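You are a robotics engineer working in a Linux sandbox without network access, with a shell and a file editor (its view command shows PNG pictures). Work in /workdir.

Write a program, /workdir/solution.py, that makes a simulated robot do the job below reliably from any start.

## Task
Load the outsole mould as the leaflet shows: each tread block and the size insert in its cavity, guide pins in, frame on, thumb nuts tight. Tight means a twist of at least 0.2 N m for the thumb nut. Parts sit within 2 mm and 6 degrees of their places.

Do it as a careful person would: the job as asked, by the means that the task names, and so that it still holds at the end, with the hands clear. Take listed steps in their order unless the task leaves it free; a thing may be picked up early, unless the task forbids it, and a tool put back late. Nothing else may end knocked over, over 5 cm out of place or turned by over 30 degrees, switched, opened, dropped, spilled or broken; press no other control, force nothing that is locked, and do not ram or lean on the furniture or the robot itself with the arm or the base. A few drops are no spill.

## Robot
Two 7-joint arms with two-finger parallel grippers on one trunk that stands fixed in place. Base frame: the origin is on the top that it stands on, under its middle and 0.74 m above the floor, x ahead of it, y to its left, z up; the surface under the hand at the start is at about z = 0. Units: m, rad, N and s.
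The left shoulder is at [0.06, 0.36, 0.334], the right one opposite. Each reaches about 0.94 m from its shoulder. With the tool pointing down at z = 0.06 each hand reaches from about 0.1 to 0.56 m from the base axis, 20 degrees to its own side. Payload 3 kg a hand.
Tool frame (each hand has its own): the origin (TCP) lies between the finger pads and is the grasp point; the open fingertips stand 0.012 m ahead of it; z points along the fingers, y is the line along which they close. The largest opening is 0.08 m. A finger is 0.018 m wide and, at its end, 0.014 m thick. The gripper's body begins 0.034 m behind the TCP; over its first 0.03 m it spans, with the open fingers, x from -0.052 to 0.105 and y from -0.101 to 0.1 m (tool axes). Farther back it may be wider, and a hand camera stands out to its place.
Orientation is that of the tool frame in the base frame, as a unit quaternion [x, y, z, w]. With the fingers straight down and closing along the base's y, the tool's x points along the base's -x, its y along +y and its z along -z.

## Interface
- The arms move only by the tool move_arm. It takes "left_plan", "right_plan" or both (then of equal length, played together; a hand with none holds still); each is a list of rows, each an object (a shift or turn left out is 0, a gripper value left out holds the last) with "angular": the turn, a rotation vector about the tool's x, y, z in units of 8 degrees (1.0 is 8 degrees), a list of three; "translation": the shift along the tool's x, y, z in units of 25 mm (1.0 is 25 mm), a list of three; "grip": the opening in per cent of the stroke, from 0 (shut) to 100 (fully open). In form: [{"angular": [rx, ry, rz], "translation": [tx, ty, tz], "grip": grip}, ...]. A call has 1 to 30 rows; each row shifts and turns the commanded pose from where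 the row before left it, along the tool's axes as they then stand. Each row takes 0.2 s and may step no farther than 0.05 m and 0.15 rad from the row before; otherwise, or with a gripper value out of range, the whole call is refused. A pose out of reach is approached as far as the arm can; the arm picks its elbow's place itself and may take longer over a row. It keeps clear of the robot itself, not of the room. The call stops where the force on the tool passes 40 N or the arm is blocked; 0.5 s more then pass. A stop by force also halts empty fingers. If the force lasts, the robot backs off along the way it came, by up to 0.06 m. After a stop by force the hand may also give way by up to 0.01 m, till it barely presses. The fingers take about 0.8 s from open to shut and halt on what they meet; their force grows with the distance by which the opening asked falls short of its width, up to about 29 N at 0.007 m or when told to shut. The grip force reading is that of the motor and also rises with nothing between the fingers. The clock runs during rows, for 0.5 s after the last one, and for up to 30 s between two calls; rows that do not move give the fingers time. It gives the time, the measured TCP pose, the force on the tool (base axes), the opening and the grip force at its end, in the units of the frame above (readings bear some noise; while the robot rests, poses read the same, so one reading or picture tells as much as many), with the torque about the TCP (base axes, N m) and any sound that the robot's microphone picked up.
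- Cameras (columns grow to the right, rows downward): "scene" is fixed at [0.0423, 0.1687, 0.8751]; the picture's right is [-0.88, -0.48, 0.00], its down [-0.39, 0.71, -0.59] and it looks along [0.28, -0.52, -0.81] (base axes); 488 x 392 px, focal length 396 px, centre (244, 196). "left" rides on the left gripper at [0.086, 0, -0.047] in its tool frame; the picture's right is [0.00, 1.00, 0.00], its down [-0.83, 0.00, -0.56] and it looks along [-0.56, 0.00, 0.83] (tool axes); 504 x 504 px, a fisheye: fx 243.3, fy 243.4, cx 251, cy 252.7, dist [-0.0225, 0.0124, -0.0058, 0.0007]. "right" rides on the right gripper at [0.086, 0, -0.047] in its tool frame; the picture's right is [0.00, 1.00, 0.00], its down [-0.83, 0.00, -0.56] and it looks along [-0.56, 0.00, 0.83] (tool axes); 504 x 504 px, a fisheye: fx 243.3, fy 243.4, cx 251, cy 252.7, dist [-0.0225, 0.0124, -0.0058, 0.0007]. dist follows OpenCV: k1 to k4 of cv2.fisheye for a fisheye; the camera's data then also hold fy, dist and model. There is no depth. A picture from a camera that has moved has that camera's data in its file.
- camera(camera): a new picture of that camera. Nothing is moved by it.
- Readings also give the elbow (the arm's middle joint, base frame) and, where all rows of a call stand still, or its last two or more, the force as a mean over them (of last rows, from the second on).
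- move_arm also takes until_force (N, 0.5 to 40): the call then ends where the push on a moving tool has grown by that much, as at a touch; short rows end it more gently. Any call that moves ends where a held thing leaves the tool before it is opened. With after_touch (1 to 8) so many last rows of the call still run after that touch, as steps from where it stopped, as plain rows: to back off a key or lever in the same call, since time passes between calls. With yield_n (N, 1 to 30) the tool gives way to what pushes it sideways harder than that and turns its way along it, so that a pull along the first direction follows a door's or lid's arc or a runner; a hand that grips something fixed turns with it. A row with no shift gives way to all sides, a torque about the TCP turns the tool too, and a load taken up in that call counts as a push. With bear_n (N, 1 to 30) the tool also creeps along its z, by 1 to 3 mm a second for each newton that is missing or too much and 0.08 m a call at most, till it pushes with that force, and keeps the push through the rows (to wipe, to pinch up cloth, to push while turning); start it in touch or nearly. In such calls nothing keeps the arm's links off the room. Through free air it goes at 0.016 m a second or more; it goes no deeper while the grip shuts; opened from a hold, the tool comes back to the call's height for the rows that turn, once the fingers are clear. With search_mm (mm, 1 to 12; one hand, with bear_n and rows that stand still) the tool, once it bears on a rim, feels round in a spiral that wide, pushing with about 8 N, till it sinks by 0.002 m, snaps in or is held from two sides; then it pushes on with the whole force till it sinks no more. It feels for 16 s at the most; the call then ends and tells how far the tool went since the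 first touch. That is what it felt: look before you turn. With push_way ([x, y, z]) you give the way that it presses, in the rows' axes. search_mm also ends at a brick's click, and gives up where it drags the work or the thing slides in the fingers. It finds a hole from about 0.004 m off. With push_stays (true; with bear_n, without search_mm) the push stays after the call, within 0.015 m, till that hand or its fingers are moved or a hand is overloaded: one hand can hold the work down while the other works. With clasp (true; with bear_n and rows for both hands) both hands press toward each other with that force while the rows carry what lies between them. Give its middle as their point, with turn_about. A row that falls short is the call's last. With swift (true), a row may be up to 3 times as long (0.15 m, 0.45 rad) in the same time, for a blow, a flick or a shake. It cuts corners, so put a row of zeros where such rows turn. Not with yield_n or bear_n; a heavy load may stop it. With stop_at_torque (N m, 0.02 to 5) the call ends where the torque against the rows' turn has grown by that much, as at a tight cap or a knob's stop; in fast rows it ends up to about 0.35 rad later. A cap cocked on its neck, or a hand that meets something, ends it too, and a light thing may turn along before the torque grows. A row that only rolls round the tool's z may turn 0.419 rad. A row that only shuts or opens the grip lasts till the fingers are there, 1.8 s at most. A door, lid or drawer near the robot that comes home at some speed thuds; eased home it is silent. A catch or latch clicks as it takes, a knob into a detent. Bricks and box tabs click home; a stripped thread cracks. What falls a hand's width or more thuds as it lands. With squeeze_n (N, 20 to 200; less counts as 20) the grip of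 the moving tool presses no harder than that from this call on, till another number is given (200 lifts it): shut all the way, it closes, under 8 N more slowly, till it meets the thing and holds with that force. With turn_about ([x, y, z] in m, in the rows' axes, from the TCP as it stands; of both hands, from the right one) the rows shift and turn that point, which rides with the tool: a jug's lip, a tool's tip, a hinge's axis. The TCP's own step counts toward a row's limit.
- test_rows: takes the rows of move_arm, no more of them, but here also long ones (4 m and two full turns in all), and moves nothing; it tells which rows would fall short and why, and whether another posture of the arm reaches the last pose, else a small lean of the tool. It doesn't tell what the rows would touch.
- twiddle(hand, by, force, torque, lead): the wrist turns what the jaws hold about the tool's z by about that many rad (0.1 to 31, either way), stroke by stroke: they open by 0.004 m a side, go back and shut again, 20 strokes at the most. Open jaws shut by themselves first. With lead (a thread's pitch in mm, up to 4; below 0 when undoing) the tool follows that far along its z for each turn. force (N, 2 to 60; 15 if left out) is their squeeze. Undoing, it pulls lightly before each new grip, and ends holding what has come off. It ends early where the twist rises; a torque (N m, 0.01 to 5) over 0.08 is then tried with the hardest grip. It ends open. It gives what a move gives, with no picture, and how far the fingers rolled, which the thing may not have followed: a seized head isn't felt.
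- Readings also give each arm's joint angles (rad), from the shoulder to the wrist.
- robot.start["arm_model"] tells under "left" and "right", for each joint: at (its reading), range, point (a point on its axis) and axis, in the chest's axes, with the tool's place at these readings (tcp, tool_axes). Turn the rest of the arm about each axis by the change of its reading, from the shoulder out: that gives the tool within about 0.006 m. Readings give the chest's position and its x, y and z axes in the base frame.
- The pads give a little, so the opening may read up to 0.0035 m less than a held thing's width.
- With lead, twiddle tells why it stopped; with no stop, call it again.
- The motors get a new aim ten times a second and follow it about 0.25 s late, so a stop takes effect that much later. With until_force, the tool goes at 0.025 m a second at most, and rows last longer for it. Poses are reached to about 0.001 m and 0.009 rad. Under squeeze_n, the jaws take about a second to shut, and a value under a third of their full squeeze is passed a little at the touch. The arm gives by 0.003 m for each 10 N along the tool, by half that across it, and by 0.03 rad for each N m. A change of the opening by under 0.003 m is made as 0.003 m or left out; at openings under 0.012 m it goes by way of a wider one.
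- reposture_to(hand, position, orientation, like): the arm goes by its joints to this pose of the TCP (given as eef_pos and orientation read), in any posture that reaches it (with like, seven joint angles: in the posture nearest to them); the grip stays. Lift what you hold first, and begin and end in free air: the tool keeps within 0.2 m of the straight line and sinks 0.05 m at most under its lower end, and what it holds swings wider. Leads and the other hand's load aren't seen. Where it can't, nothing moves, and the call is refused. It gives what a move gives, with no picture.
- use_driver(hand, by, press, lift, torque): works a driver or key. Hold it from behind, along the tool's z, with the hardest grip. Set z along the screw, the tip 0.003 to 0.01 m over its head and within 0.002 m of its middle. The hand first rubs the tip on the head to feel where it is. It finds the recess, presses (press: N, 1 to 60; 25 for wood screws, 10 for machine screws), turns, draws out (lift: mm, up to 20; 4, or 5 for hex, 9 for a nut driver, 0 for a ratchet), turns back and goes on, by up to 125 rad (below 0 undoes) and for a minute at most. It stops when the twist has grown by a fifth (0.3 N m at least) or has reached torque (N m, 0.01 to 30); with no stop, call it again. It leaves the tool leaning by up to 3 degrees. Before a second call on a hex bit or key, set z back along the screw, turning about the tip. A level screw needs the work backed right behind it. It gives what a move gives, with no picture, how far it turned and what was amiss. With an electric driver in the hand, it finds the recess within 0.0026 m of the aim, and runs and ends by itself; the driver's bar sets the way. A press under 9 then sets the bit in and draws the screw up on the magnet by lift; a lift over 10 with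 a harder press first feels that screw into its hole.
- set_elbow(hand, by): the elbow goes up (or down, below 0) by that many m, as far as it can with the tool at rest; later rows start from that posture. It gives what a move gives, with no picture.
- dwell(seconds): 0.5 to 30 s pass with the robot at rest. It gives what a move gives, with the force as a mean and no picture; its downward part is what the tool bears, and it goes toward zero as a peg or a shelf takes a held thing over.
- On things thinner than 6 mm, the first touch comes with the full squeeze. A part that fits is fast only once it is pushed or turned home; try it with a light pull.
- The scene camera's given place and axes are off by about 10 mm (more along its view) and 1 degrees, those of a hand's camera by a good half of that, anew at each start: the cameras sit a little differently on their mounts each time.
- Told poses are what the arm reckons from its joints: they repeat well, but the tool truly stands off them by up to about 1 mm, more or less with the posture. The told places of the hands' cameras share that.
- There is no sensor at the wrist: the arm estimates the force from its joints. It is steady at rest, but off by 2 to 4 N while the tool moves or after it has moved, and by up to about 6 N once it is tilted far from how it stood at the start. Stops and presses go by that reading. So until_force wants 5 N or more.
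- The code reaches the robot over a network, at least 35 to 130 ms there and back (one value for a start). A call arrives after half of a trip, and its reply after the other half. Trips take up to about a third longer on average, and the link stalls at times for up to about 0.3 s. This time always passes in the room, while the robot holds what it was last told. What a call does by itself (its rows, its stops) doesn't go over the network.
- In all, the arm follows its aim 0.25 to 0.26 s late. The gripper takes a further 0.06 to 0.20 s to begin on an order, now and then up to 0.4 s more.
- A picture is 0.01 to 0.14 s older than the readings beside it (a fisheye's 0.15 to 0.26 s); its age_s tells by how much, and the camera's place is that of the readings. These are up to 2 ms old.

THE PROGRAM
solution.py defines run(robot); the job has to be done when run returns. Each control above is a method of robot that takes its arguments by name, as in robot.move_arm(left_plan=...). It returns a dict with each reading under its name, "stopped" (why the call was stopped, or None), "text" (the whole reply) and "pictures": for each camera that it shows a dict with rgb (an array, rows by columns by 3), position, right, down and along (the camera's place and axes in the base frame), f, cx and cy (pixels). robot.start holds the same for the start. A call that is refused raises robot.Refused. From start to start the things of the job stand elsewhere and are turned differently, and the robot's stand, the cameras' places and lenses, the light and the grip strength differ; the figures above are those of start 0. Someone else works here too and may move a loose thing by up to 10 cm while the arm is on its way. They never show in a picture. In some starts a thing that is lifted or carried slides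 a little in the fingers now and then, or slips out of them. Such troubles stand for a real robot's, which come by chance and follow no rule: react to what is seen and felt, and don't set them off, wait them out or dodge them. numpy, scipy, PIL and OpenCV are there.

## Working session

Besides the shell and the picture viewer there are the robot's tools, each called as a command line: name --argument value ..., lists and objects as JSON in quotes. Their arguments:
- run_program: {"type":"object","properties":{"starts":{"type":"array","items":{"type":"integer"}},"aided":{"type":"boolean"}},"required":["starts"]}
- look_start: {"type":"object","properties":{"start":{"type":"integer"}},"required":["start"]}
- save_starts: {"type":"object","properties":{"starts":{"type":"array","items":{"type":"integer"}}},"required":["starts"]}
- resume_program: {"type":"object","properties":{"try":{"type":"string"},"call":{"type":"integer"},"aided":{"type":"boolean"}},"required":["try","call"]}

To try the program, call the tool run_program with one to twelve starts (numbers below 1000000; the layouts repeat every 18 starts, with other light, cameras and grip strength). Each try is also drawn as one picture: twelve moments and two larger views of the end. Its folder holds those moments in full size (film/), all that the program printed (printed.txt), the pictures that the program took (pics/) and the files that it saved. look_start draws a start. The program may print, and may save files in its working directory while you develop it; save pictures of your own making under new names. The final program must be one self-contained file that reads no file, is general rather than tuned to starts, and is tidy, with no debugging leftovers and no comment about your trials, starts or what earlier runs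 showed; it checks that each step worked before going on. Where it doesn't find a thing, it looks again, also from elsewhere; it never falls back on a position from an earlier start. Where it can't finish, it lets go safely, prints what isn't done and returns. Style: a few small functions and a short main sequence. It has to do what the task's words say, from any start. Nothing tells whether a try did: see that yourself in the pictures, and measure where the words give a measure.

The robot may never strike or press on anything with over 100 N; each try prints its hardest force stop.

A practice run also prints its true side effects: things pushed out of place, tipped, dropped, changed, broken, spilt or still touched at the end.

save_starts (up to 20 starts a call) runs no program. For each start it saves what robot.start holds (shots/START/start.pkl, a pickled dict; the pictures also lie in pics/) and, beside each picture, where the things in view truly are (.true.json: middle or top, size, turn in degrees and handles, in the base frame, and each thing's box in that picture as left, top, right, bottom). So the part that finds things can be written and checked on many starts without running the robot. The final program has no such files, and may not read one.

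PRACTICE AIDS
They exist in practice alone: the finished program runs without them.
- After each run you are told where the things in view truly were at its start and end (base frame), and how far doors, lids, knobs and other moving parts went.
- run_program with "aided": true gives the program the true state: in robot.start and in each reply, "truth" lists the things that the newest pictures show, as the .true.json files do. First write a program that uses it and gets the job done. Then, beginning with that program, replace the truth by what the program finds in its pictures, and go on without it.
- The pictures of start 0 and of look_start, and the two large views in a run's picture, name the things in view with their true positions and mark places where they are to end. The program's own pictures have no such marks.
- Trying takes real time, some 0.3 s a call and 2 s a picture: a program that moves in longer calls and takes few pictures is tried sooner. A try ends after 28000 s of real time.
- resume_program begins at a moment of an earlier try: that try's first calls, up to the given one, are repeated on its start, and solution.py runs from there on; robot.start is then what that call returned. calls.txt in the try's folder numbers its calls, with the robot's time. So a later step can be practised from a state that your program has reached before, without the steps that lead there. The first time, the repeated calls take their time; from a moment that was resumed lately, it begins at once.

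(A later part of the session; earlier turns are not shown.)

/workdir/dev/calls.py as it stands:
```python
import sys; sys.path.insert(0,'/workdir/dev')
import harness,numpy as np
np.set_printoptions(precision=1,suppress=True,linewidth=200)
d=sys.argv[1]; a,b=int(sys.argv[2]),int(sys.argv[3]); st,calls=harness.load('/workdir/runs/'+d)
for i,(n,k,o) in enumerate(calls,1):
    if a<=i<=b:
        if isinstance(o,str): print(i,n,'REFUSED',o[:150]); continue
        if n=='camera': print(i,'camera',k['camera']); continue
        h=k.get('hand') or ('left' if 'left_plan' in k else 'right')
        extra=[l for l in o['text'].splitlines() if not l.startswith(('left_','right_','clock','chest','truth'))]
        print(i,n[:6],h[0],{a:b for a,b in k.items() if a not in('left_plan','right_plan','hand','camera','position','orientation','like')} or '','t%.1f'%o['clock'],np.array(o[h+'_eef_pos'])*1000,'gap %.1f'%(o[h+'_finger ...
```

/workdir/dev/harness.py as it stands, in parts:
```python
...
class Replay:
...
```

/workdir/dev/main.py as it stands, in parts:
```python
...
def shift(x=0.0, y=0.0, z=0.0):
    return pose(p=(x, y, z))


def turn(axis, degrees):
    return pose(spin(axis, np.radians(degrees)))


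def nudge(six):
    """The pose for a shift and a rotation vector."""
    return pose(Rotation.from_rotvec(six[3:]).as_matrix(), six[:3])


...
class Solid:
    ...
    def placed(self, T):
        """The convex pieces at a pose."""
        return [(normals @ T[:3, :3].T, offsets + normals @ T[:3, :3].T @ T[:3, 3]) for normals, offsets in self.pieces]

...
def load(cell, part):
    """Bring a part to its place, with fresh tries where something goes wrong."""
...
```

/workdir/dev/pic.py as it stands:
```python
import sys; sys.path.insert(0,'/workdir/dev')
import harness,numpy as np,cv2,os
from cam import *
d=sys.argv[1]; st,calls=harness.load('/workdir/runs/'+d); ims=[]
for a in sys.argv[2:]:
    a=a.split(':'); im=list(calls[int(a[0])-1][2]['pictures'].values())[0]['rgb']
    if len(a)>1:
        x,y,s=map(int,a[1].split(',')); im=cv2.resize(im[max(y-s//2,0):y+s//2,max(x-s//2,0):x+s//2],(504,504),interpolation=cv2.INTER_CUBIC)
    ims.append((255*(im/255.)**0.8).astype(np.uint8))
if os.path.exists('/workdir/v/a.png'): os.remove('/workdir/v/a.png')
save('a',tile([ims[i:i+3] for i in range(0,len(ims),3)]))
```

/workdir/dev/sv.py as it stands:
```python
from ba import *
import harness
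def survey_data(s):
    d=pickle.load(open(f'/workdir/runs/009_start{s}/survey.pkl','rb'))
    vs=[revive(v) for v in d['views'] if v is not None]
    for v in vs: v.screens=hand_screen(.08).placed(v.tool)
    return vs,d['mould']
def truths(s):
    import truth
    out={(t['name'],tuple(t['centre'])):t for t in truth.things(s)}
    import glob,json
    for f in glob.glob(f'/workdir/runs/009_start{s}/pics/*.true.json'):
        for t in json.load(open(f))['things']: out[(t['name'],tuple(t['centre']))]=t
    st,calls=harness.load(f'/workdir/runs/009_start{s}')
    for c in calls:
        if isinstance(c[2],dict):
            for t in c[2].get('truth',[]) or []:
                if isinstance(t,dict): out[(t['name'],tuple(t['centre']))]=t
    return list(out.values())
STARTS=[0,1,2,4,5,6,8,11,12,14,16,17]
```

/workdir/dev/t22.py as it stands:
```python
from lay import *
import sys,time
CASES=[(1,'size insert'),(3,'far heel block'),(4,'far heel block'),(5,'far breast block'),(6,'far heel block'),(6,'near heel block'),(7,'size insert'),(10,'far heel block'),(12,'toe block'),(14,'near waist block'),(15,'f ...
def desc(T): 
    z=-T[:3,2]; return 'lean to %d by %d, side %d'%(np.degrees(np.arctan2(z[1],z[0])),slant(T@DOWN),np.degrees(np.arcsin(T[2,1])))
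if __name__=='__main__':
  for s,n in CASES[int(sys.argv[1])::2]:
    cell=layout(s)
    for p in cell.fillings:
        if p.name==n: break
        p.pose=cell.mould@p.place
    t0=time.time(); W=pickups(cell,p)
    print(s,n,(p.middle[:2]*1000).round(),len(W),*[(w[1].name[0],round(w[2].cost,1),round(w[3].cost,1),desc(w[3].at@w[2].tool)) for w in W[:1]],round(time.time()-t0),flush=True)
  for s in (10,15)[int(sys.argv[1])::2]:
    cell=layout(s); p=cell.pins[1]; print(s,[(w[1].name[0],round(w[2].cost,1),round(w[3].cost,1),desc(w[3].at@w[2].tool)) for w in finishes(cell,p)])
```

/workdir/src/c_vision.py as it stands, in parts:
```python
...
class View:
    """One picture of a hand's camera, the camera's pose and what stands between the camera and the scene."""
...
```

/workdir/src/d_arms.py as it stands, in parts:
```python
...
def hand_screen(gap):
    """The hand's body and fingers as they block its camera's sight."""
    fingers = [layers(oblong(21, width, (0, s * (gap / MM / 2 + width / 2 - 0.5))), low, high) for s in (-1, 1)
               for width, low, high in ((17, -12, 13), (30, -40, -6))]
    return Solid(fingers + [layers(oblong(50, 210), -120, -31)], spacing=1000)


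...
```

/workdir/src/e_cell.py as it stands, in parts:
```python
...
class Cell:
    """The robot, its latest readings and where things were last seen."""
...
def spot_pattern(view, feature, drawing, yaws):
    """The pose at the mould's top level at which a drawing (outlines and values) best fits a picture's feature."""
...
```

```bash
cd /workdir; python3 - <<'E'
import glob,re,os
for d in sorted(glob.glob('runs/03[1-6]_start*')):
    f=d+'/log.txt'
    if not os.path.exists(f): continue
    L=open(f).read().split('\n')[:14]
    v=[l.split()[2] for l in L if l.startswith('   view')]
    m=[l[6:] for l in L if l.startswith('mould')]
    s=int(d.split('start')[1])
    print(d[5:],s%18,' '.join(v),'|',' | '.join(re.sub(r'(\.\d\d)\d+',r'\1',x) for x in m))
E
grep -n "camera" runs/036_start65/calls.txt | head; cd dev; python3 calls.py 036_start65 0 36 60 | cut -c1-150
```

```text
031_start36 0 0.91 0.94 0 0.95 0.9 0.97 0 0.83 | [ 245.97 -349.59] -90.10 | [ 245.29 -350.37] -89.70
031_start44 8 0.95 0.9 0.93 0.89 0.92 0.93 0.92 0.93 | [245.11 -50.29] -90.01 | [244.5 -49.5] -90.07
031_start47 11 0.86 0.93 0 0.92 0.88 0.95 0 0.89 | [ 244.69 -349.41] -89.91 | [ 244.53 -350.06] -90.11
031_start48 12 0.93 0.95 0 0.88 0.91 0.96 0.94 0.84 | [ 245.16 -300.86] -89.97 | [ 245.32 -300.42] -90.07
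031_start50 14 0.92 0.94 0 0.95 0.95 0.98 0 0.91 | [ 245.66 -349.35] -90.15 | [ 244.08 -350.75] -90.11
031_start51 15 0.9 0.93 0.88 0.83 0.91 0.97 0.93 0.88 | [ 244.56 -199.68] -89.99 | [ 245.07 -201.55] -90.04
032_start37 1 0.86 0.87 0 0.88 0.88 0.94 0 0.87 | [ 244.97 -348.95] -89.67 | [ 245.04 -349.93] -89.89
032_start38 2 0.88 0.88 0 0.91 0.88 0.95 0 0.82 | [ 244.63 -349.38] -89.78 | [ 244.89 -351.36] -89.91
032_start43 7 0.96 0.92 0.93 0.94 0.93 0.96 0.94 0.95 | [244.27 -50.46] -90.09 | [245.13 -50.17] -89.94
032_start45 9 0.96 0.91 0.95 0.9 0.92 0.96 0.93 0.94 | [245.15 -49.48] -90.08 | [244.43 -49.49] -89.86
032_start46 10 0.94 0.94 0.96 0.9 0.92 0.98 0.92 0.86 | [ 245.16 -249.3 ] -89.90 | [ 244.44 -250.05] -89.83
032_start49 13 0.95 0.93 0.91 0.85 0.9 0.92 0.9 0.91 | [244.72 -49.23] -89.72 | [244.76 -50.19] -90.12
032_start66 12 0.93 0.94 0 0.91 0.88 0.89 0.87 0.7 | [ 244.42 -299.82] -89.72 | [ 244.85 -300.2 ] -90.08
032_start69 15 0.94 0.94 0.95 0.9 0.88 0.93 0.88 0.8 | [ 245.49 -199.54] -90.10 | [ 244.72 -199.85] -90.18
033_start19 1 0.9 0.91 0 0.94 0.93 0.97 0 0.89 | [ 245.06 -349.81] -90.32 | [ 245.23 -350.1 ] -90.03
033_start21 3 0.96 0.93 0.96 0.95 0.94 0.96 0.94 0.95 | [245.59 -51.03] -90.09 | [245.44 -49.99] -89.95
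033_start22 4 0.93 0.91 0.93 0.91 0.88 0.91 0.89 0.87 | [ 245.81 -150.2 ] -90.03 | [ 245.17 -150.1 ] -90.07
033_start24 6 0.94 0.91 0.93 0.89 0.94 0.96 0.94 0.92 | [244.95 -48.85] -90.19 | [244.45 -49.51] -89.88
033_start29 11  | 
033_start30 12 0.96 0.95 0 0.89 0.86 0.92 0.9 0.73 | [ 245.05 -299.7 ] -89.77 | [ 244.79 -300.15] -89.89
033_start32 14 0.96 0.95 0 0.96 0.91 0.97 0 0.83 | [ 246.23 -349.51] -90.28 | [ 245.01 -349.57] -89.97
033_start33 15 0.94 0.95 0.94 0.94 0.91 0.97 0.94 0.88 | [ 244.17 -199.69] -90.05 | [ 244.74 -200.49] -90.14
033_start56 2 0.94 0.92 0 0.95 0.84 0.93 0 0.9 | [ 245.21 -350.04] -90.02 | [ 245.89 -349.64] -89.98
033_start70 16 0.93 0.91 0.96 0.93 0.92 0.93 0.92 0.91 | [244.86 -49.68] -90.01 | [245.32 -49.52] -89.94
036_start23 5 0.96 0.93 0.95 0.91 0.93 0.95 0.94 0.94 | [245.82 -49.75] -90.08 | [244.69 -49.11] -89.93
036_start26 8 0.94 0.91 0.93 0.86 0.93 0.94 0.92 0.94 | [244.43 -49.73] -90.11 | [244.74 -49.99] -89.95
036_start28 10 0.94 0.91 0.96 0.91 0.93 0.97 0.94 0.87 | [ 244.59 -250.53] -89.95 | [ 244.83 -250.69] -90.06
036_start40 4 0.96 0.93 0.94 0.94 0.88 0.91 0.87 0.85 | [ 244.96 -150.24] -90.17 | [ 244.53 -149.4 ] -90.01
036_start54 0 0.91 0.95 0 0.95 0.42 0.96 0 0.91 | [ 245.5  -349.47] -89.94 | [ 245.21 -349.41] -89.85
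036_start58 4 0.94 0.93 0.95 0.88 0.88 0.9 0.9 0.85 | [ 243.95 -150.56] -89.99 | [ 244.83 -149.84] -90.08
036_start61 7 0.96 0.95 0.96 0.89 0.94 0.95 0.92 0.92 | [244.58 -49.95] -89.98 | [245.13 -50.1 ] -90.01
036_start63 9 0.95 0.92 0.93 0.92 0.93 0.94 0.93 0.92 | [244.4  -49.52] -89.99 | [244.52 -50.17] -90.02
036_start65 11 0.89 0.92 0 0.94 0.9 0.95 0 0.24 | [ 245.12 -349.97] -90.14 | [ 246.05 -353.82] -90.58
036_start67 13 0.89 0.85 0.88 0.79 0.9 0.89 0.88 0.87 | [245.4 -50.1] -89.99 | [244.29 -50.39] -89.93
036_start68 14 0.92 0.93 0 0.94 0.94 0.97 0 0.88 | [ 246.1  -350.59] -90.28 | [ 245.16 -350.31] -90.20
036_start71 17 0.8 0.86 0 0.87 0.9 0.97 0 0.83 | [ 245.65 -350.03] -90.16 | [ 245.6  -350.22] -89.86
5:5 8.7 s camera
7:7 11.9 s camera
9:9 14.1 s camera
11:11 17.0 s camera
15:15 25.6 s camera
17:17 30.0 s camera
20:20 34.9 s camera
23:23 40.2 s camera
25:25 43.7 s camera
29:29 50.7 s camera
1 move_a l  t1.8 [451.3 -51.6 360.1] gap 80.0 F [-0.4 -0.3 -0.5] T [0.16, -0.17, 0.1] left joints allow a turn about the tool's z of: [4.363, -1.2
2 move_a r  t2.9 [ 352.  -434.6  359.4] gap 80.0 F [ 1.   0.  -0.4] T [0.07, 0.1, -0.17] right joints allow a turn about the tool's z of: [3.316, -4.
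3 repost l  t6.3 [354.6 566.2 359.7] gap 80.0 F [ 2.4 -0.3  0.2] T [0.08, 0.08, 0.08] 
4 repost r  t8.6 [ 312.9 -143.5  327.8] gap 80.0 F [ 0.  -1.3 -0.7] T [0.16, 0.17, 0.15] 
5 camera right
6 repost r  t11.7 [ 340.6 -219.2  163.2] gap 80.0 F [-0.6 -0.8 -0.5] T [0.23, 0.08, 0.13] 
7 camera right
8 repost r  t13.9 [ 293.5 -390.8  115.6] gap 80.0 F [ 0.5 -0.8 -1. ] T [0.23, 0.26, 0.08] 
9 camera right
10 repost r  t16.9 [ 277.9 -530.6  138.3] gap 80.0 F [-0.4  0.9  1. ] T [0.03, -0.08, 0.2] 
11 camera right
12 repost r  t19.0 [ 355.1 -566.5  360.9] gap 80.0 F [ 0.6 -0.4 -0.3] T [-0.12, -0.01, 0.05] 
13 repost l  t22.7 [537.6   0.3 324.2] gap 80.0 F [-0.6  1.5 -0.1] T [0.06, -0.09, 0.1] 
14 repost l  t25.5 [ 339.3 -376.   163.9] gap 80.0 F [ 1.1  0.6 -1. ] T [-0.01, 0.17, 0.15] 
15 camera left
16 repost l  t29.8 [ 278.7 -173.3  136.8] gap 80.0 F [-0.2 -0.1  0.5] T [0.08, -0.28, 0.03] 
17 camera left
18 repost l  t33.3 [ 378.4 -202.9  118.8] gap 80.0 F [ 1.2 -0.2 -1.5] T [0.03, -0.07, 0.22] 
19 repost l  t34.7 [ 278.1 -287.2  136.4] gap 80.0 F [ 2.1 -0.8 -0.8] T [0.36, 0.06, 0.13] 
20 camera left
21 repost l  t37.7 [ 389.7 -211.2  229. ] gap 80.0 F [ 0.3 -0.5 -1.4] T [0.24, -0.09, 0.12] 
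22 repost l  t40.1 [ 476.  -113.   206.9] gap 80.0 F [-0.1 -0.7 -0.8] T [0.12, -0.24, 0.1] 
23 camera left
24 repost l  t43.6 [ 244.6 -126.5  206.7] gap 80.0 F [ 0.9  2.2 -0.8] T [0.02, 0.01, 0.32] 
25 camera left
26 repost l  t46.9 [471.1 388.3 401.7] gap 80.0 F [ 0.8 -0.9 -0.6] T [0.18, 0.03, -0.01] 
27 repost l  t48.5 [354.2 566.  360.5] gap 80.0 F [ 1.1 -1.8 -1.8] T [0.31, 0.02, 0.08] 
28 repost r  t50.5 [ 246.5 -352.9  182.1] gap 80.0 F [-1.3  0.1  0.8] T [0.28, -0.2, 0.16] 
29 camera right
30 repost r  t52.6 [ 433.6 -322.4  208. ] gap 80.0 F [ 0.4  0.4 -0.1] T [-0.21, -0.03, 0.12] 
31 camera right
32 repost r  t55.8 [ 239.7 -635.8  208.6] gap 80.0 F [1.1 0.9 0. ] T [-0.07, 0.02, -0.07] 
33 camera right
34 repost r  t58.5 [ 503.3 -721.9  208.1] gap 80.0 F [-1.6  0.1  0.4] T [-0.02, -0.08, 0.01] 
35 camera right
36 repost r  t74.6 [ 441.1 -604.1  117.4] gap 80.0 F [ 0.4  0.1 -0.2] T [-0.08, -0.19, 0.01] 
```

```bash
cd /workdir/dev; python3 pic.py 036_start65 15 17 20; cat at.py; cat l1.py
```

```text
from sv import *
import harness,pickle,time
from t22 import desc
def cell_at(run,n,upto=None):
    """the cell as it stood at checkpoint n of a run (readings up to call `upto`)"""
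    d='/workdir/runs/'+run; r=harness.Replay(d); states=pickle.load(open(d+'/states.pkl','rb'))
    cell=Cell(r); harness.restore(cell,states[n])
    for c in r.calls[:upto or n]:
        if c[0]!='camera' and isinstance(c[2],dict): cell.readings.update(c[2])
    if upto:
        for a in cell.arms: a.aim=a.tool
    cell.P={p.name:p for p in cell.parts}
    return cell
from at import *
run='033_start32'; st,calls=harness.load('/workdir/runs/'+run)
def views_upto(cell,n):
    out=[]
    for k in range(n,0,-1):
        if calls[k-1][0]=='camera':
            name,pic=list(calls[k-1][2]['pictures'].items())[0]; arm=cell.arms[name=='right']
            v=View(pic,arm.mount); v.tool=v.told@inv(arm.lens); g=[c[2][name+'_finger_gap'] for c in calls[:k] if c[0]!='camera' and isinstance(c[2],dict)][-1]
            v.screens=hand_screen(g).placed(v.tool); out.append(v)
            if len(out)==3: return out
for n,uv in ((350,(-292,223)),(373,(-307,230)),(382,(-31,-1)),(395,(-57,0)),(403,(-69,2)),(413,(-77,0)),(446,(-306,231)),(576,(-305,230)),(483,(-95,122))):
    cell=cell_at(run,343); pin=cell.pins[0]; main.REC=cell.robot; cell.robot.truth=calls[n-1][2].get("truth"); t=time.time()
    identify(cell,[pin],apply(cell.mould,np.array([*uv,20])*MM),views_upto(cell,n))
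    if pin.pose is not None and n==350:
        arm,h,b,e=relay_plan(cell,pin,finishes(cell,pin),False); print(arm.name,desc(b.at@h.tool),slant(e.at),h.cost,b.cost,e.cost,fmt(h.tool))
```

View /workdir/v/a.png

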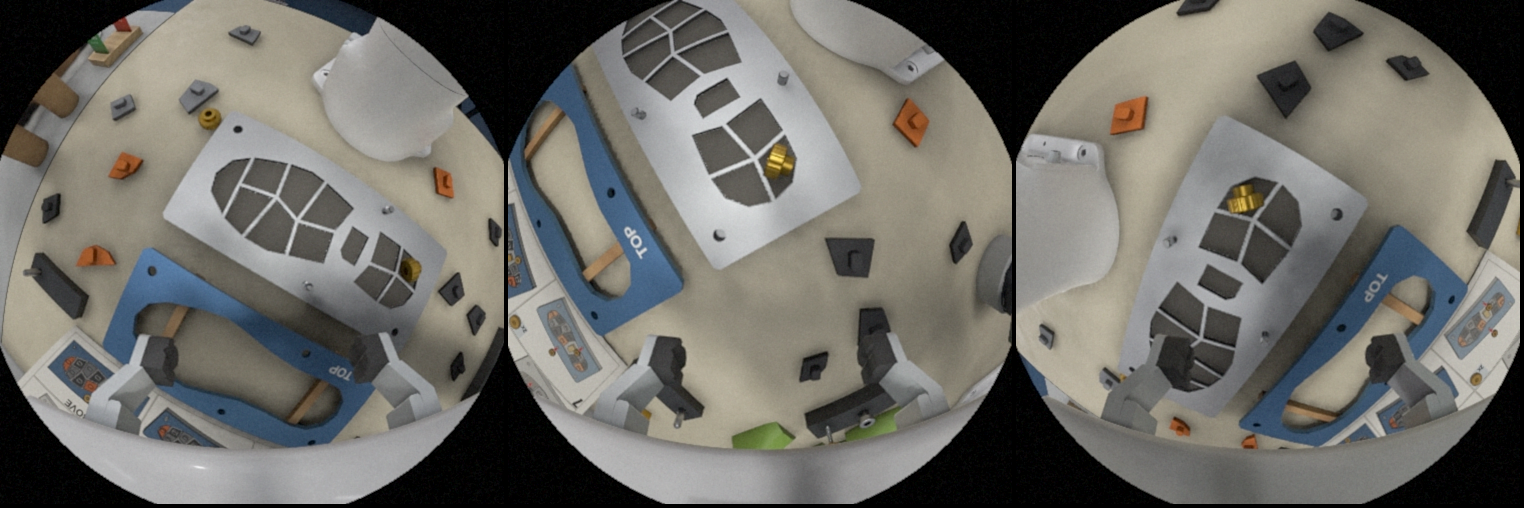

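```bash
cd /workdir/dev; cat sv.py | head -30; cat harness.py | head -120; ls ../runs | wc -l; df -h /workdir | tail -1
```

```text
from ba import *
import harness
def survey_data(s):
    d=pickle.load(open(f'/workdir/runs/009_start{s}/survey.pkl','rb'))
    vs=[revive(v) for v in d['views'] if v is not None]
    for v in vs: v.screens=hand_screen(.08).placed(v.tool)
    return vs,d['mould']
def truths(s):
    import truth
    out={(t['name'],tuple(t['centre'])):t for t in truth.things(s)}
    import glob,json
    for f in glob.glob(f'/workdir/runs/009_start{s}/pics/*.true.json'):
        for t in json.load(open(f))['things']: out[(t['name'],tuple(t['centre']))]=t
    st,calls=harness.load(f'/workdir/runs/009_start{s}')
    for c in calls:
        if isinstance(c[2],dict):
            for t in c[2].get('truth',[]) or []:
                if isinstance(t,dict): out[(t['name'],tuple(t['centre']))]=t
    return list(out.values())
STARTS=[0,1,2,4,5,6,8,11,12,14,16,17]
import pickle,time,shutil,traceback,sys
import numpy as np
class Rec:
    def __init__(s,robot):
        s._r=robot; s.start=robot.start; s.Refused=robot.Refused; s._f=open('calls.pkl','wb'); pickle.dump(robot.start,s._f); s.n=0; s.real=0; s.states={}; s.dir='.'; s.truth=robot.start.get('truth'); s.clock=0
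    def __getattr__(s,name):
        def f(**kw):
            t=time.time(); s.n+=1
            try: o=getattr(s._r,name)(**kw)
            except s.Refused as e:
                pickle.dump((name,kw,str(e)),s._f); print('   REFUSED',s.n,name,e); raise
            finally: s.real+=time.time()-t
            pickle.dump((name,kw,dict(o)),s._f); s._f.flush()
            if 'truth' in o: s.truth=o['truth']
            s.clock=o.get('clock',s.clock)
            return o
        return f
def state_of(cell):
    return dict(overview=[(v.again.func.__self__.name,v.again.args[0],v.n) for v in cell.overview],mould=cell.mould,leaflet=cell.leaflet,active=cell.active.name,parts={p.name:{k:v for k,v in vars(p).items() if k in('pose','done','last','turned')} for p in cell.parts},
                arms={a.name:dict(mount=a.mount,aim=a.aim) for a in cell.arms})
def restore(cell,s):
    cell.mould,cell.leaflet=s['mould'],s['leaflet']
    for p in cell.parts: vars(p).update(s['parts'][p.name])
    for a in cell.arms:
        vars(a).update(s['arms'][a.name])
        if a.name==s['active']: cell.active=a
def restore_overview(cell,s,calls,main):
    import functools
    for name,q,n in s.get('overview',[]):
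        arm=cell.arms[name=='right']; v=main.View(calls[n-1][2]['pictures'][name],arm.mount); v.n=n; v.again=functools.partial(arm.look_from,q); cell.overview.append(v)
def checkpoint(rec,cell):
    rec.states[rec.n]=state_of(cell); pickle.dump(rec.states,open(rec.dir+'/states.pkl','wb'))
def resumed(robot,r,main):
    d,n=open('/workdir/dev/resume.txt').read().split()[:2]; n=int(n); d='/workdir/runs/'+d
    st,calls=load(d); now=dict(robot.start); r.start=st; r._f.seek(0); r._f.truncate(); pickle.dump(st,r._f)
    for c in calls[:n]: pickle.dump(c,r._f)
    r.n=n; cell=main.Cell(r)
    for c in calls[:n]:
        if c[0]!='camera' and isinstance(c[2],dict): cell.readings.update(c[2])
    cell.readings.update(now); old=pickle.load(open(d+'/states.pkl','rb')); r.states={k:v for k,v in old.items() if k<=n}; restore(cell,old[n]); restore_overview(cell,old[n],calls,main); main.carry_on(cell)
def run(robot):
    shutil.copy('/workdir/dev/main.py','main_used.py')
    import main
    np.set_printoptions(precision=2,suppress=True,linewidth=200)
    r=Rec(robot); t=time.time(); main.REC=r
    out=sys.stdout; sys.stdout=open('log.txt','w',buffering=1)
    try: main.run(r) if robot.start.get('clock',1)==0 else resumed(robot,r,main)
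    except Exception: traceback.print_exc(file=sys.stdout)
    finally:
        sys.stdout.close(); sys.stdout=out
        print(''.join(open('log.txt').readlines()[-2:])[-300:],'real %.0f s, in calls %.0f s'%(time.time()-t,r.real))
class Refused(Exception): pass
class Done(BaseException): pass
def load(d):
    f=open(d+'/calls.pkl','rb'); start=pickle.load(f); calls=[]
    while True:
        try: calls.append(pickle.load(f))
        except Exception: return start,calls
class Replay:
    Refused=Refused
    def __init__(s,d,upto=10**9): s.start,s.calls=load(d); s.n=0; s.states={}; s.dir=d; s.upto=upto; s.truth=s.start.get('truth'); s.clock=0
    def __getattr__(s,name):
        def f(**kw):
            if s.n>=min(len(s.calls),s.upto): raise Done()
            nm,k,o=s.calls[s.n]; s.n+=1
            if nm!=name: print('replay diverged at',s.n,nm,name); raise Done()
            if isinstance(o,str): raise Refused(o)
            s.truth=o.get('truth',s.truth); s.clock=o.get('clock',s.clock); return o
        return f
103
/dev/vda        252G   13G   70G  15% /
```

```bash
cd /workdir; cat src/d_arms.py
```

```text
# ---------------------------------------------------------------- arms

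def beads(a, b, radius, count):
    return [np.append(p, radius) for p in np.linspace(a, b, count)]


HAND_BALLS = np.array(
    beads([-0.01, -0.091, -0.045], [-0.01, 0.091, -0.045], 0.011, 13)
    + beads([0.01, -0.091, -0.045], [0.01, 0.091, -0.045], 0.011, 13)
    + beads([0, -0.08, -0.065], [0, 0.08, -0.065], 0.023, 7) + beads([0, -0.08, -0.092], [0, 0.08, -0.092], 0.023, 7)
    + [[-0.041, y, z, 0.013] for y in (-0.009, 0.009) for z in (-0.055, -0.078)]
    + [[0.092, 0, -0.06, 0.024], [0.055, 0, -0.085, 0.012], [0, 0, -0.125, 0.045], [0, 0, -0.16, 0.046]])


def finger_balls(gap):
    tips = [[x, s * (gap / 2 + y), z, 0.004] for s in (-1, 1) for x in (-0.005, 0.005) for y in (0.004, 0.01)
            for z in (0.008, 0)]
    return np.array(tips + [[0, s * (gap / 2 + 0.014), -0.02, 0.012] for s in (-1, 1)])


def hand_balls(T, gap):
    balls = np.vstack([finger_balls(gap), HAND_BALLS])
    return np.column_stack([apply(T, balls[:, :3]), balls[:, 3]])


def hand_screen(gap):
    """The hand's body and fingers as they block its camera's sight."""
    fingers = [layers(oblong(21, width, (0, s * (gap / MM / 2 + width / 2 - 0.5))), low, high) for s in (-1, 1)
               for width, low, high in ((17, -12, 13), (30, -40, -6))]
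    return Solid(fingers + [layers(oblong(50, 210), -120, -31)], spacing=1000)


def solve_turn(axis, v, a, value, branch):
    """The turn of v about an axis that makes its product with a equal a value, and whether there is one."""
    along = dot(v, axis) * dot(a, axis)
    cos, sin = dot(a, v) - along, dot(a, np.cross(axis, v))
    ratio = (value - along) / np.hypot(cos, sin)
    return np.arctan2(sin, cos) + branch * np.arccos(ratio.clip(-1, 1)), abs(ratio) <= 1


def angle_about(axis, v, w):
    return np.arctan2(dot(axis, np.cross(v, w)), dot(v, w) - dot(v, axis) * dot(w, axis))


class Chain:
    """An arm's kinematics and its bulk as balls."""

    def __init__(self, model, chest):
        self.at = np.array(model["at"])
        self.low, self.high = np.array(model["range"]).T
        self.least = np.maximum(self.low, [-9, -9, -2.0, 0.57, -1.65, 0.02, -9])
        self.most = np.minimum(self.high, [9, 9, 2.0, 9, 1.65, 9, 9])
        self.point = apply(chest, np.array(model["point"]))
        self.axis = unit(np.array(model["axis"]) @ chest[:3, :3].T)
        self.tool = chest @ pose(Rotation.from_matrix(np.transpose(model["tool_axes"])).as_matrix(), model["tcp"])
        self.foot = self.point[0] * [1, 1, 0]
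        self.side = np.sign(self.foot[1])
        links = self.link_balls()
        self.balls = np.vstack(links)
        self.link = np.concatenate([[i] * len(balls) for i, balls in enumerate(links)])

    def link_balls(self):
        foot, (shoulder, bend, elbow, wrist) = self.foot, self.point[[1, 2, 3, 5]]
        a2, a4, a6 = -self.side * self.axis[[1, 3, 5]]
        upper, fore = unit(bend - shoulder), self.axis[4] * np.sign(self.axis[4] @ (wrist - elbow))
        neck, top = apply(self.tool, np.array([[0, 0, -0.207], [0, 0, -0.247]]))
        return [[[*foot + 0.03 * Z, 0.078], [*foot + 0.09 * Z, 0.066], [*foot + 0.03 * Z - 0.08 * X, 0.085]],
                beads(foot + 0.15 * Z, foot + 0.21 * Z, 0.058, 2)
                + beads(shoulder - 0.04 * a2 - 0.06 * Z, shoulder - 0.072 * a2, 0.058, 2),
                beads(shoulder + 0.072 * a2, shoulder + 0.04 * a2 + 0.06 * upper, 0.058, 2)
                + beads(shoulder, shoulder + 0.19 * upper, 0.058, 4),
                beads(shoulder + 0.25 * upper, elbow + 0.055 * a4, 0.058, 2),
                beads(elbow - 0.055 * a4, wrist - 0.31 * fore, 0.058, 2),
                beads(wrist - 0.26 * fore, wrist - 0.21 * fore, 0.056, 2) + [[*wrist + 0.07 * a6, 0.055]]
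                + beads(wrist - 0.15 * fore + 0.05 * a6, wrist - 0.06 * fore + 0.08 * a6, 0.04, 3),
                beads(wrist, neck, 0.05, 3) + [[*top, 0.045]],
                np.column_stack([apply(self.tool, HAND_BALLS[:, :3]), HAND_BALLS[:, 3]])]

    def joint(self, i, by):
        R = spin(self.axis[i], by)
        return pose(R, self.point[i] - R @ self.point[i])

    def frames(self, q):
        q = np.atleast_2d(q)
        T = [np.tile(np.eye(4), (len(q), 1, 1))]
        for i in range(7):
            T.append(T[-1] @ self.joint(i, q[:, i] - self.at[i]))
        return np.stack(T, 1)

    def forward(self, q):
        return self.frames(q)[:, 7] @ self.tool

    def centres(self, q):
        T = self.frames(q)[:, self.link]
        return rotated(T[..., :3, :3], self.balls[:, :3]) + T[..., :3, 3]

    def postures(self, T, count=110):
        """Joint angles that put the tool at T, with the elbow and the wrist bent the usual way."""
        last, shoulder_branch = np.tile(np.linspace(self.low[6], self.high[6], count), 2), np.repeat([-1, 1], count)
        a, (shoulder, elbow, wrist) = self.axis, self.point[[1, 3, 5]]
        d = np.zeros((7, len(last)))
        d[6] = last - self.at[6]
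        G = T @ inv(self.tool) @ self.joint(6, -d[6])
        R, upper, fore = G[:, :3, :3], shoulder - elbow, wrist - elbow
        v = rotated(R.transpose(0, 2, 1), shoulder - R @ wrist - G[:, :3, 3])
        d[3], spans = solve_turn(a[3], fore, upper, (upper @ upper + fore @ fore - dot(v, v)) / 2, -1)
        w = spin(a[3], -d[3]) @ upper - fore
        d[5], bends = solve_turn(a[5], v, a[4], w @ a[4], -self.side)
        d[4] = angle_about(a[4], rotated(spin(a[5], d[5]), v), w)
        R = R @ (spin(a[3], d[3]) @ spin(a[4], d[4]) @ spin(a[5], d[5])).transpose(0, 2, 1)
        d[1], _ = solve_turn(a[1], a[2], a[0], R @ a[2] @ a[0], shoulder_branch)
        d[0] = angle_about(a[0], spin(a[1], d[1]) @ a[2], R @ a[2])
        d[2] = angle_about(a[2], a[1], (spin(a[0], d[0]) @ spin(a[1], d[1])).transpose(0, 2, 1) @ R @ a[1])
        q = self.low + (d.T + self.at - self.low) % (2 * np.pi)
        return q[spans & bends & (self.spare(q) > 0.03)]

    def spare(self, q):
        return np.minimum(q - self.least, self.most - q).min(-1)

    def strain(self, q):
        """How awkward postures are."""
        return 0.15 * (q[:, 2] ** 2 + q[:, 4] ** 2) + 0.03 / self.spare(q) + 0.1 / (q[:, 3] - 0.5)


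def ball_gap(centres, radii, others, other_radii):
    squares = dot(centres, centres)[:, :, None] + dot(others, others)[:, None] - 2 * centres @ others.transpose(0, 2, 1)
    return (np.sqrt(abs(squares)) - radii[:, None] - other_radii).min((1, 2))


def box_gap(centres, radii, boxes):
    """The least distance of each set of balls from the boxes (pose, half sizes)."""
    back, half = inv(np.array([T for T, _ in boxes])), np.array([h for _, h in boxes])
    x, y, z = (abs(centres @ back[:, i, :3].T + back[:, i, 3]) - half[:, i] for i in range(3))
    outside = np.sqrt(np.maximum(x, 0) ** 2 + np.maximum(y, 0) ** 2 + np.maximum(z, 0) ** 2)
    return (np.where(outside > 0, outside, np.maximum(np.maximum(x, y), z)) - radii[:, None]).min((1, 2))


def rows_between(start, end, step, least=1):
    """Rows that take the tool straight from one pose to another."""
    six = as_six(inv(start) @ end)
    roll = abs(six[:5]).max() < 1e-9
    six[:5] *= not roll
    count = int(np.ceil(max(np.linalg.norm(six[:3]) / step, np.linalg.norm(six[3:]) / (0.3 if roll else 0.14), least)))
    return [{"angular": (six[3:] / count / np.radians(8)).tolist(),
             "translation": (six[:3] / count @ nudge(six * i / count)[:3, :3] / 0.025).tolist()} for i in range(count)]


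class Load(NamedTuple):
    """What a hand holds: the part, the way it was meant to be held and its pose in the tool's frame."""
    part: Part
    hold: tuple
    pose: np.ndarray


class Arm:
    """One arm with its gripper and camera.

    `aim` is the commanded pose, `hover` the pose from which it went down, `shunned` poses at which it failed."""

    def __init__(self, cell, name):
        start = cell.robot.start
        self.cell, self.name = cell, name
        self.chain = Chain(start["arm_model"][name], pose(np.transpose(start["chest axes"]), start["chest position"]))
        self.aim = self.tool
        self.mount = np.eye(4)
        self.lens = inv(self.chain.tool) @ View(start["pictures"][name]).told
        self.load, self.hover, self.shunned, self.known = None, None, [], {}
        q = self.chain.postures(pose(p=self.chain.foot) @ turn(Z, self.chain.side * 35) @ shift(0.36, 0, 0.36) @ DOWN)
        self.rest = q[self.chain.strain(q).argmin()]

    def reading(self, key):
        return np.array(self.cell.readings[f"{self.name}_{key}"])

    @property
    def tool(self):
        return pose(Rotation.from_quat(self.reading("orientation")).as_matrix(), self.reading("eef_pos"))

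    @property
    def joints(self):
        return self.reading("joint angles")

    @property
    def gap(self):
        return float(self.reading("finger_gap"))

    @property
    def other(self):
        return next(arm for arm in self.cell.arms if arm is not self)

    def shun(self, T):
        self.shunned.append(T)
        self.known.clear()

    def look(self):
        picture = self.cell.robot.camera(camera=self.name)["pictures"][self.name]
        view = View(picture, self.mount)
        view.tool = view.told @ inv(self.lens)
        view.screens = hand_screen(self.gap).placed(view.tool)
        return view

    def look_from(self, q):
        """Take a picture from a posture; the view tells how to take it again."""
        self.cell.use(self)
        self.travel(q)
        view = self.look()
        view.n = REC.n  #DBG
        view.again = functools.partial(self.look_from, q)
        return view

    def move(self, *targets, step=0.04, rest=0, gap=None, **stops):
        """Go straight through the poses; tells whether one of the stops asked for ended the move."""
        rows = [row for a, b in zip((self.aim, *targets), targets) for row in rows_between(a, b, step)] + [{}] * rest
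        if gap is not None:
            rows[0]["grip"] = 100 * min(gap / STROKE, 1)
        self.aim = targets[-1]
        plans = ({f"{self.name}_plan": rows[i:i + 30]} for i in range(0, len(rows), 30))
        return any(self.cell.call("move_arm", **plan, **stops) for plan in plans)

    def feel(self, T, beyond=0.0, step=0.002):
        """Go down gently to a pose, or that much beyond it; gives how far above the pose the tool halts."""
        if self.move(shift(z=-beyond) @ T, step=step, until_force=TOUCH):
            self.aim = shift(z=self.tool[2, 3] - T[2, 3]) @ T
        return self.tool[2, 3] - T[2, 3]

    def grip(self, gap):
        """Open or shut the fingers, anew if a jolt halts them; gives their gap."""
        self.load, plan = None, {f"{self.name}_plan": [{"grip": 100 * min(gap / STROKE, 1)}]}
        try:
            self.cell.call("move_arm", **plan)
        except Trouble:
            self.cell.call("move_arm", **plan)
        return self.gap

    def withdraw(self):
        """Leave the things on the table by the way that the tool came; an empty hand tries that only once."""
        hover, self.hover = self.hover, self.hover if self.load else None
        if hover is not None and np.linalg.norm(hover[:3, 3] - self.aim[:3, 3]) > 0.005:
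            self.move(shift(z=min(LIFT, hover[2, 3] - self.aim[2, 3])) @ self.aim, pose(self.aim[:3, :3], hover[:3, 3]))
        self.hover = None

    def body_gap(self, q, beside):
        """How far postures keep from the robot's own body and from the other arm in the posture `beside`."""
        chain, twin = self.chain, self.other.chain
        centres, radii = chain.centres(q), chain.balls[:, 3]
        near, far, big = chain.link <= 2, chain.link >= 5, radii > 0.02
        own = ball_gap(centres[:, far], radii[far], centres[:, near], radii[near])
        both = ball_gap(centres[:, big], radii[big], twin.centres(beside)[:, big], radii[big])
        mast = box_gap(centres[:, ~near], radii[~near] + 0.015 * (chain.link[~near] < 7), MAST)
        return np.minimum(np.minimum(own, both - 0.005) - BODY_MARGIN, mast - MAST_MARGIN)

    def room_gap(self, q, boxes):
        outer = self.chain.link >= 3
        return box_gap(self.chain.centres(q)[:, outer], self.chain.balls[outer, 3], boxes)

    def choices(self, T, beside):
        """The postures that put the tool at T clear of everything, and their costs."""
        key = T.round(6).tobytes() + beside.tobytes()
            q = self.chain.postures(T)
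            q, gap = q[::1 + len(q) // 16], np.zeros(0)
            if len(q):
                gap = np.minimum(self.body_gap(q, beside), self.room_gap(q, self.cell.boxes()) - 0.003)
            failures = sum(np.all(np.less(apart(T, failed), (0.012, 12))) for failed in self.shunned)
            self.known[key] = q[gap > 0], self.chain.strain(q[gap > 0]) + 0.004 / (gap[gap > 0] + 0.002) + 5 * failures

    def postures_for(self, poses, beside=None):
        """The cost of the best way to reach the poses in turn and its joint angles at each of them."""
        paths, cost = [], 0
        for T, other in zip(poses, itertools.repeat(self.other.rest) if beside is None else beside):
            q, here = self.choices(T, other)
            if not len(q):
                return np.inf, None
            if paths:
                jump = abs(paths[-1][:, None] - q).max(-1)
                nearest = jump.argmin(1)
                here, q = np.where(jump.min(1) < 0.6, here[nearest] + jump.min(1), np.inf), q[nearest]
            paths.append(q)
            cost = cost + here
            if not np.isfinite(cost).any():
                return np.inf, None
        best = np.argmin(cost + 0.03 * abs(paths[0] - self.joints).sum(1))
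        return cost[best] / len(poses), np.array(paths)[:, best]

    def posture_for(self, poses):
        cost, path = self.postures_for(poses)
        return cost, None if path is None else path[0]

    def leeway(self, q, boxes):
        """For each posture the gaps to the robot, from the arm to the room, and from fingers and load to the room."""
        small, T = finger_balls(self.gap), self.chain.forward(q)
        if self.load:
            small = np.vstack([small, as_balls(apply(self.load.pose, self.load.part.solid.corners[::3]))])
        centres = rotated(T[:, None, :3, :3], small[:, :3]) + T[:, None, :3, 3]
        return np.column_stack([self.body_gap(q, self.other.joints), self.room_gap(q, boxes),
                                box_gap(centres, small[:, 3], boxes)])

    def passable(self, a, b, boxes):
        q = np.linspace(a, b, int(abs(b - a).max() / 0.04) + 3)
        tcp = self.chain.forward(q)[:, :3, 3]
        stray = np.linalg.norm(tcp - np.linspace(tcp[0], tcp[-1], len(q)), axis=1).max()
        if stray > 0.17 or tcp[:, 2].min() < min(tcp[0, 2], tcp[-1, 2]) - 0.035:
            return False
        gaps = self.leeway(q, boxes)
        share = np.linspace(0, 1, len(q))[:, None]
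        run = 0.04 * abs(b - a).max()
        widening = np.minimum(gaps[0] + run * share, gaps[-1] + run * (1 - share)) - 0.003
        return bool((gaps >= np.minimum(widening, [0.0, 0.025, 0.012])).all())

    def waypoints(self, start, goal, boxes, attempt):
        """Free postures above and round the way between two postures; later attempts stray farther."""
        rng, nodes = self.cell.rng, [self.rest]
        for share, rise, out in itertools.product((0, 0.3, 0.5, 0.7, 1), (0.07, 0.14, 0.24), (0, 0.1)):
            between = start + share * (goal - start)
            T = self.chain.forward(between)[0]
            q = self.chain.postures(shift(*rise * Z + out * unit(T[:3, 3] * [1, 1, 0] - self.chain.foot)) @ T)
            nodes += list(q[np.argsort(abs(q - between).sum(1))[:1]])
        nodes = np.array(nodes)
        scattered = nodes[rng.integers(len(nodes), size=120)] + rng.normal(0, 0.3 + 0.07 * attempt, (120, 7))
        nodes = np.vstack([nodes, scattered]) if attempt < 2 else scattered
        return nodes[(self.chain.spare(nodes) > 0.06) & (self.leeway(nodes, boxes) > [0.01, 0.035, 0.025]).all(1)]

    def route(self, goal, attempt):
        """Postures to pass through on the way to a goal posture, or None."""
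        start, boxes = self.joints, self.cell.boxes() + [CLUTTER]
        if not attempt and self.passable(start, goal, boxes):
            return [goal]
        nodes = np.vstack([start, goal, self.waypoints(start, goal, boxes, attempt)])
        length = np.linalg.norm((nodes[:, None] - nodes) * [1, 1, 0.8, 0.8, 0.5, 0.5, 0.3], axis=-1) + 0.6
        length[0, 1] = np.inf
        checked = set()
        while len(checked) < 400:
            before = dijkstra(length, indices=0, return_predecessors=True)[1]
            if before[1] < 0:
                break
            way = [1]
            while way[0]:
                way.insert(0, before[way[0]])
            for i, j in zip(way, way[1:]):
                if (i, j) not in checked and not self.passable(nodes[i], nodes[j], boxes):
                    length[i, j] = np.inf
                checked.add((i, j))
            if np.isfinite(length[way[:-1], way[1:]]).all():
                return list(nodes[way[1:]])
        return None

    def travel(self, goal):
        """Go by the joints to a posture, clear of everything known."""
        self.withdraw()
        for attempt in range(8):
            way = [] if abs(self.joints - goal).max() < 0.02 else self.route(goal, attempt)
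            if way is not None and all(self.swing(q) for q in way):
                return
        self.shun(self.chain.forward(goal)[0])
        raise Trouble(f"the {self.name} arm finds no way")

    def approach(self, goal):
        """Travel to a posture from which the tool is to go down."""
        self.travel(goal)
        self.hover = self.aim

    def swing(self, q):
        T = self.chain.forward(q)[0]
        try:
            self.cell.call("reposture_to", hand=self.name, position=T[:3, 3].tolist(), like=q.tolist(),
                           orientation=Rotation.from_matrix(T[:3, :3]).as_quat().tolist())
        except self.cell.robot.Refused:
            return False
        arrived = apart(self.tool, T)[0] < 0.004
        self.aim = T if arrived else self.tool
        return arrived
```

```bash
cd /workdir/dev; cat > c1.py <<'E'
from at import *
for run,n in (('036_start65',20),('036_start54',15)):
    st,calls=harness.load('/workdir/runs/'+run)
    cams=[i+1 for i,c in enumerate(calls[:30]) if c[0]=='camera']; print(cams)
    if run.endswith('54'): n=cams[4]
    name,pic=list(calls[n-1][2]['pictures'].items())[0]
    cell=Cell(harness.Replay('/workdir/runs/'+run)); arm=cell.arms[name=='right']
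    v=View(pic); v.tool=v.told@inv(arm.lens); v.screens=hand_screen(.08).placed(v.tool)
    M=shift(.245,-.35)@turn(Z,-90)
    T=spot_pattern(v,(1/3,)*3,[(PLATE,1)]+[(c[2],-1) for c in CAVITIES.values()],np.array([-92,-90,-88]))
    print(name,fmt(inv(M)@T))
    sight=(v.eye-T[:3,3])/v.eye[2]
    for rise in np.array([0,-5,5,-10,10,-15,15])*MM:
        F,s=fit(MOULD,shift(*sight*rise)@T,[v],(8,8,8,1,1,2),(5,4,3,2,1.5)); print('  ',rise,round(s,2),fmt(inv(M)@F))
E
python3 c1.py
```

```text
[5, 7, 9, 11, 15, 17, 20, 23, 25, 29]
left [-1.0 6.9 0.0 | 0.0 0.0 0.0]
   0.0 0.88 [-1.9 6.8 -1.0 | -0.0 0.7 0.1]
   -0.005 0.88 [-1.9 6.9 -1.0 | -0.0 0.7 0.1]
   0.005 0.88 [-1.9 6.9 -1.0 | -0.0 0.7 0.1]
   -0.01 0.88 [-1.9 6.8 -1.0 | -0.0 0.7 0.1]
   0.01 0.87 [-1.9 6.8 -0.9 | -0.0 0.7 0.0]
   -0.015 0.42 [3.5 7.9 -8.2 | -0.1 -0.8 0.5]
   0.015 0.27 [-9.4 6.9 12.6 | -0.1 -0.4 -0.1]
[5, 7, 9, 11, 15, 17, 20, 23, 25, 29]
left [-14.2 -10.1 0.0 | 0.0 0.0 0.0]
   0.0 0.32 [-14.1 -8.9 3.1 | 0.3 -0.3 -0.0]
   -0.005 0.31 [-15.5 -10.2 -0.6 | 0.1 0.5 -0.3]
   0.005 0.34 [-12.4 -8.3 8.6 | -2.8 0.2 -0.2]
   -0.01 0.28 [-17.1 -12.2 -7.2 | 0.1 -0.0 0.2]
   0.01 0.43 [-10.4 -6.2 13.1 | -2.2 0.6 -0.2]
   -0.015 0.27 [-17.5 -14.7 -13.7 | -0.3 0.1 0.0]
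   0.015 0.46 [-8.3 -4.7 16.4 | -1.4 0.8 -0.1]
```

```bash
cd /workdir/dev; cat > c2.py <<'E'
from at import *
run='036_start65'
st,calls=harness.load('/workdir/runs/'+run)
cell=Cell(harness.Replay('/workdir/runs/'+run))
def view(n,mount):
    name,pic=list(calls[n-1][2]['pictures'].items())[0]; arm=cell.arms[name=='right']
    v=View(pic,mount); v.tool=v.told@inv(arm.lens); v.screens=hand_screen(.08).placed(v.tool); return v
M=shift(.245,-.35)@turn(Z,-90)
v=view(20,nudge(np.array([-10,-6.8,-.9,-9.2,-4.6,8.9])*MM))
T=spot_pattern(v,(1/3,)*3,[(PLATE,1)]+[(c[2],-1) for c in CAVITIES.values()],-90.14+np.array([-2,0,2]))
print(fmt(inv(M)@T))
run='036_start54'
st,calls=harness.load('/workdir/runs/'+run)
cell=Cell(harness.Replay('/workdir/runs/'+run))
v=view(15,np.eye(4))
T=spot_pattern(v,(1/3,)*3,[(PLATE,1)]+[(c[2],-1) for c in CAVITIES.values()],-90.14+np.array([-2,0,2]))
sight=(v.eye-T[:3,3])/v.eye[2]
for rise in np.array([0,10,15,20,25,30])*MM:
    F,s=fit(MOULD,shift(*sight*rise)@T,[v],(8,8,8,1,1,2),(5,4,3,2,1.5)); print('  ',rise,round(s,2),fmt(inv(M)@F))
    F,s=fit(MOULD,F,[v],(8,8,8,1,1,2),(5,4,3,2,1.5)); print('      ',rise,round(s,2),fmt(inv(M)@F))
E
python3 c2.py; grep -h mount ../runs/036_start54/log.txt
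```

```text
[-175.9 204.8 0.0 | 0.0 0.0 -0.1]
   0.0 0.32 [-14.1 -8.8 3.1 | 0.4 -0.2 -0.0]
       0.0 0.33 [-14.0 -8.3 4.7 | 0.5 -0.8 0.1]
   0.01 0.43 [-10.4 -6.3 13.1 | -2.2 0.6 -0.2]
       0.01 0.47 [-8.1 -5.5 14.7 | -2.7 1.1 -0.2]
   0.015 0.46 [-8.3 -4.7 16.4 | -1.4 0.8 -0.1]
       0.015 0.55 [-5.1 -2.4 21.2 | -0.7 0.1 0.2]
   0.02 0.53 [-6.3 -2.9 20.2 | -0.5 -0.1 0.3]
       0.02 0.92 [-3.4 -1.0 24.3 | 0.3 -0.5 0.5]
   0.025 0.6 [-6.1 -1.6 23.2 | -0.3 -1.2 0.7]
       0.025 0.92 [-3.4 -1.0 24.3 | 0.4 -0.5 0.5]
   0.03 0.55 [-5.6 -1.1 26.0 | 0.8 -1.7 0.5]
       0.03 0.92 [-3.4 -1.0 24.3 | 0.4 -0.5 0.5]
right 3 mount [ 0.6  4.1  9.6  6.1  3.9 -2.4 -4.6  2.4  1.6] rms 0.2
left 2 mount [-5.3  0.2 24.4  5.5  5.5  3.  -0.1 -0.3  1.6] rms 0.16
```

```bash
cd /workdir; cat runs/03[2-6]_start*/log.txt | grep "^   mould" | awk '{print int($2*10)}' | sort -n | uniq -c; grep -c "^   mould 0.[0-4]" runs/03[2-6]_start*/log.txt | grep -v ":0"; grep -h "mount" runs/0[23]*_start*/log.txt | awk -F'[][]' '{print $2}' | awk '{printf "%s ", $3}' | tr ' ' '\n' | sort -n | awk 'NR<4{print} {a[NR]=$0} END{print a[NR-2],a[NR-1],a[NR],NR}'
```

```text
      4 2
     21 3
      6 4
      9 5
     11 6
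     46 7
    243 8
    147 9
runs/032_start37/log.txt:2
runs/032_start69/log.txt:1
runs/036_start65/log.txt:26
runs/036_start68/log.txt:2
-18.6
-17.6
-12.3
14.9 20.1 24.4 114
```

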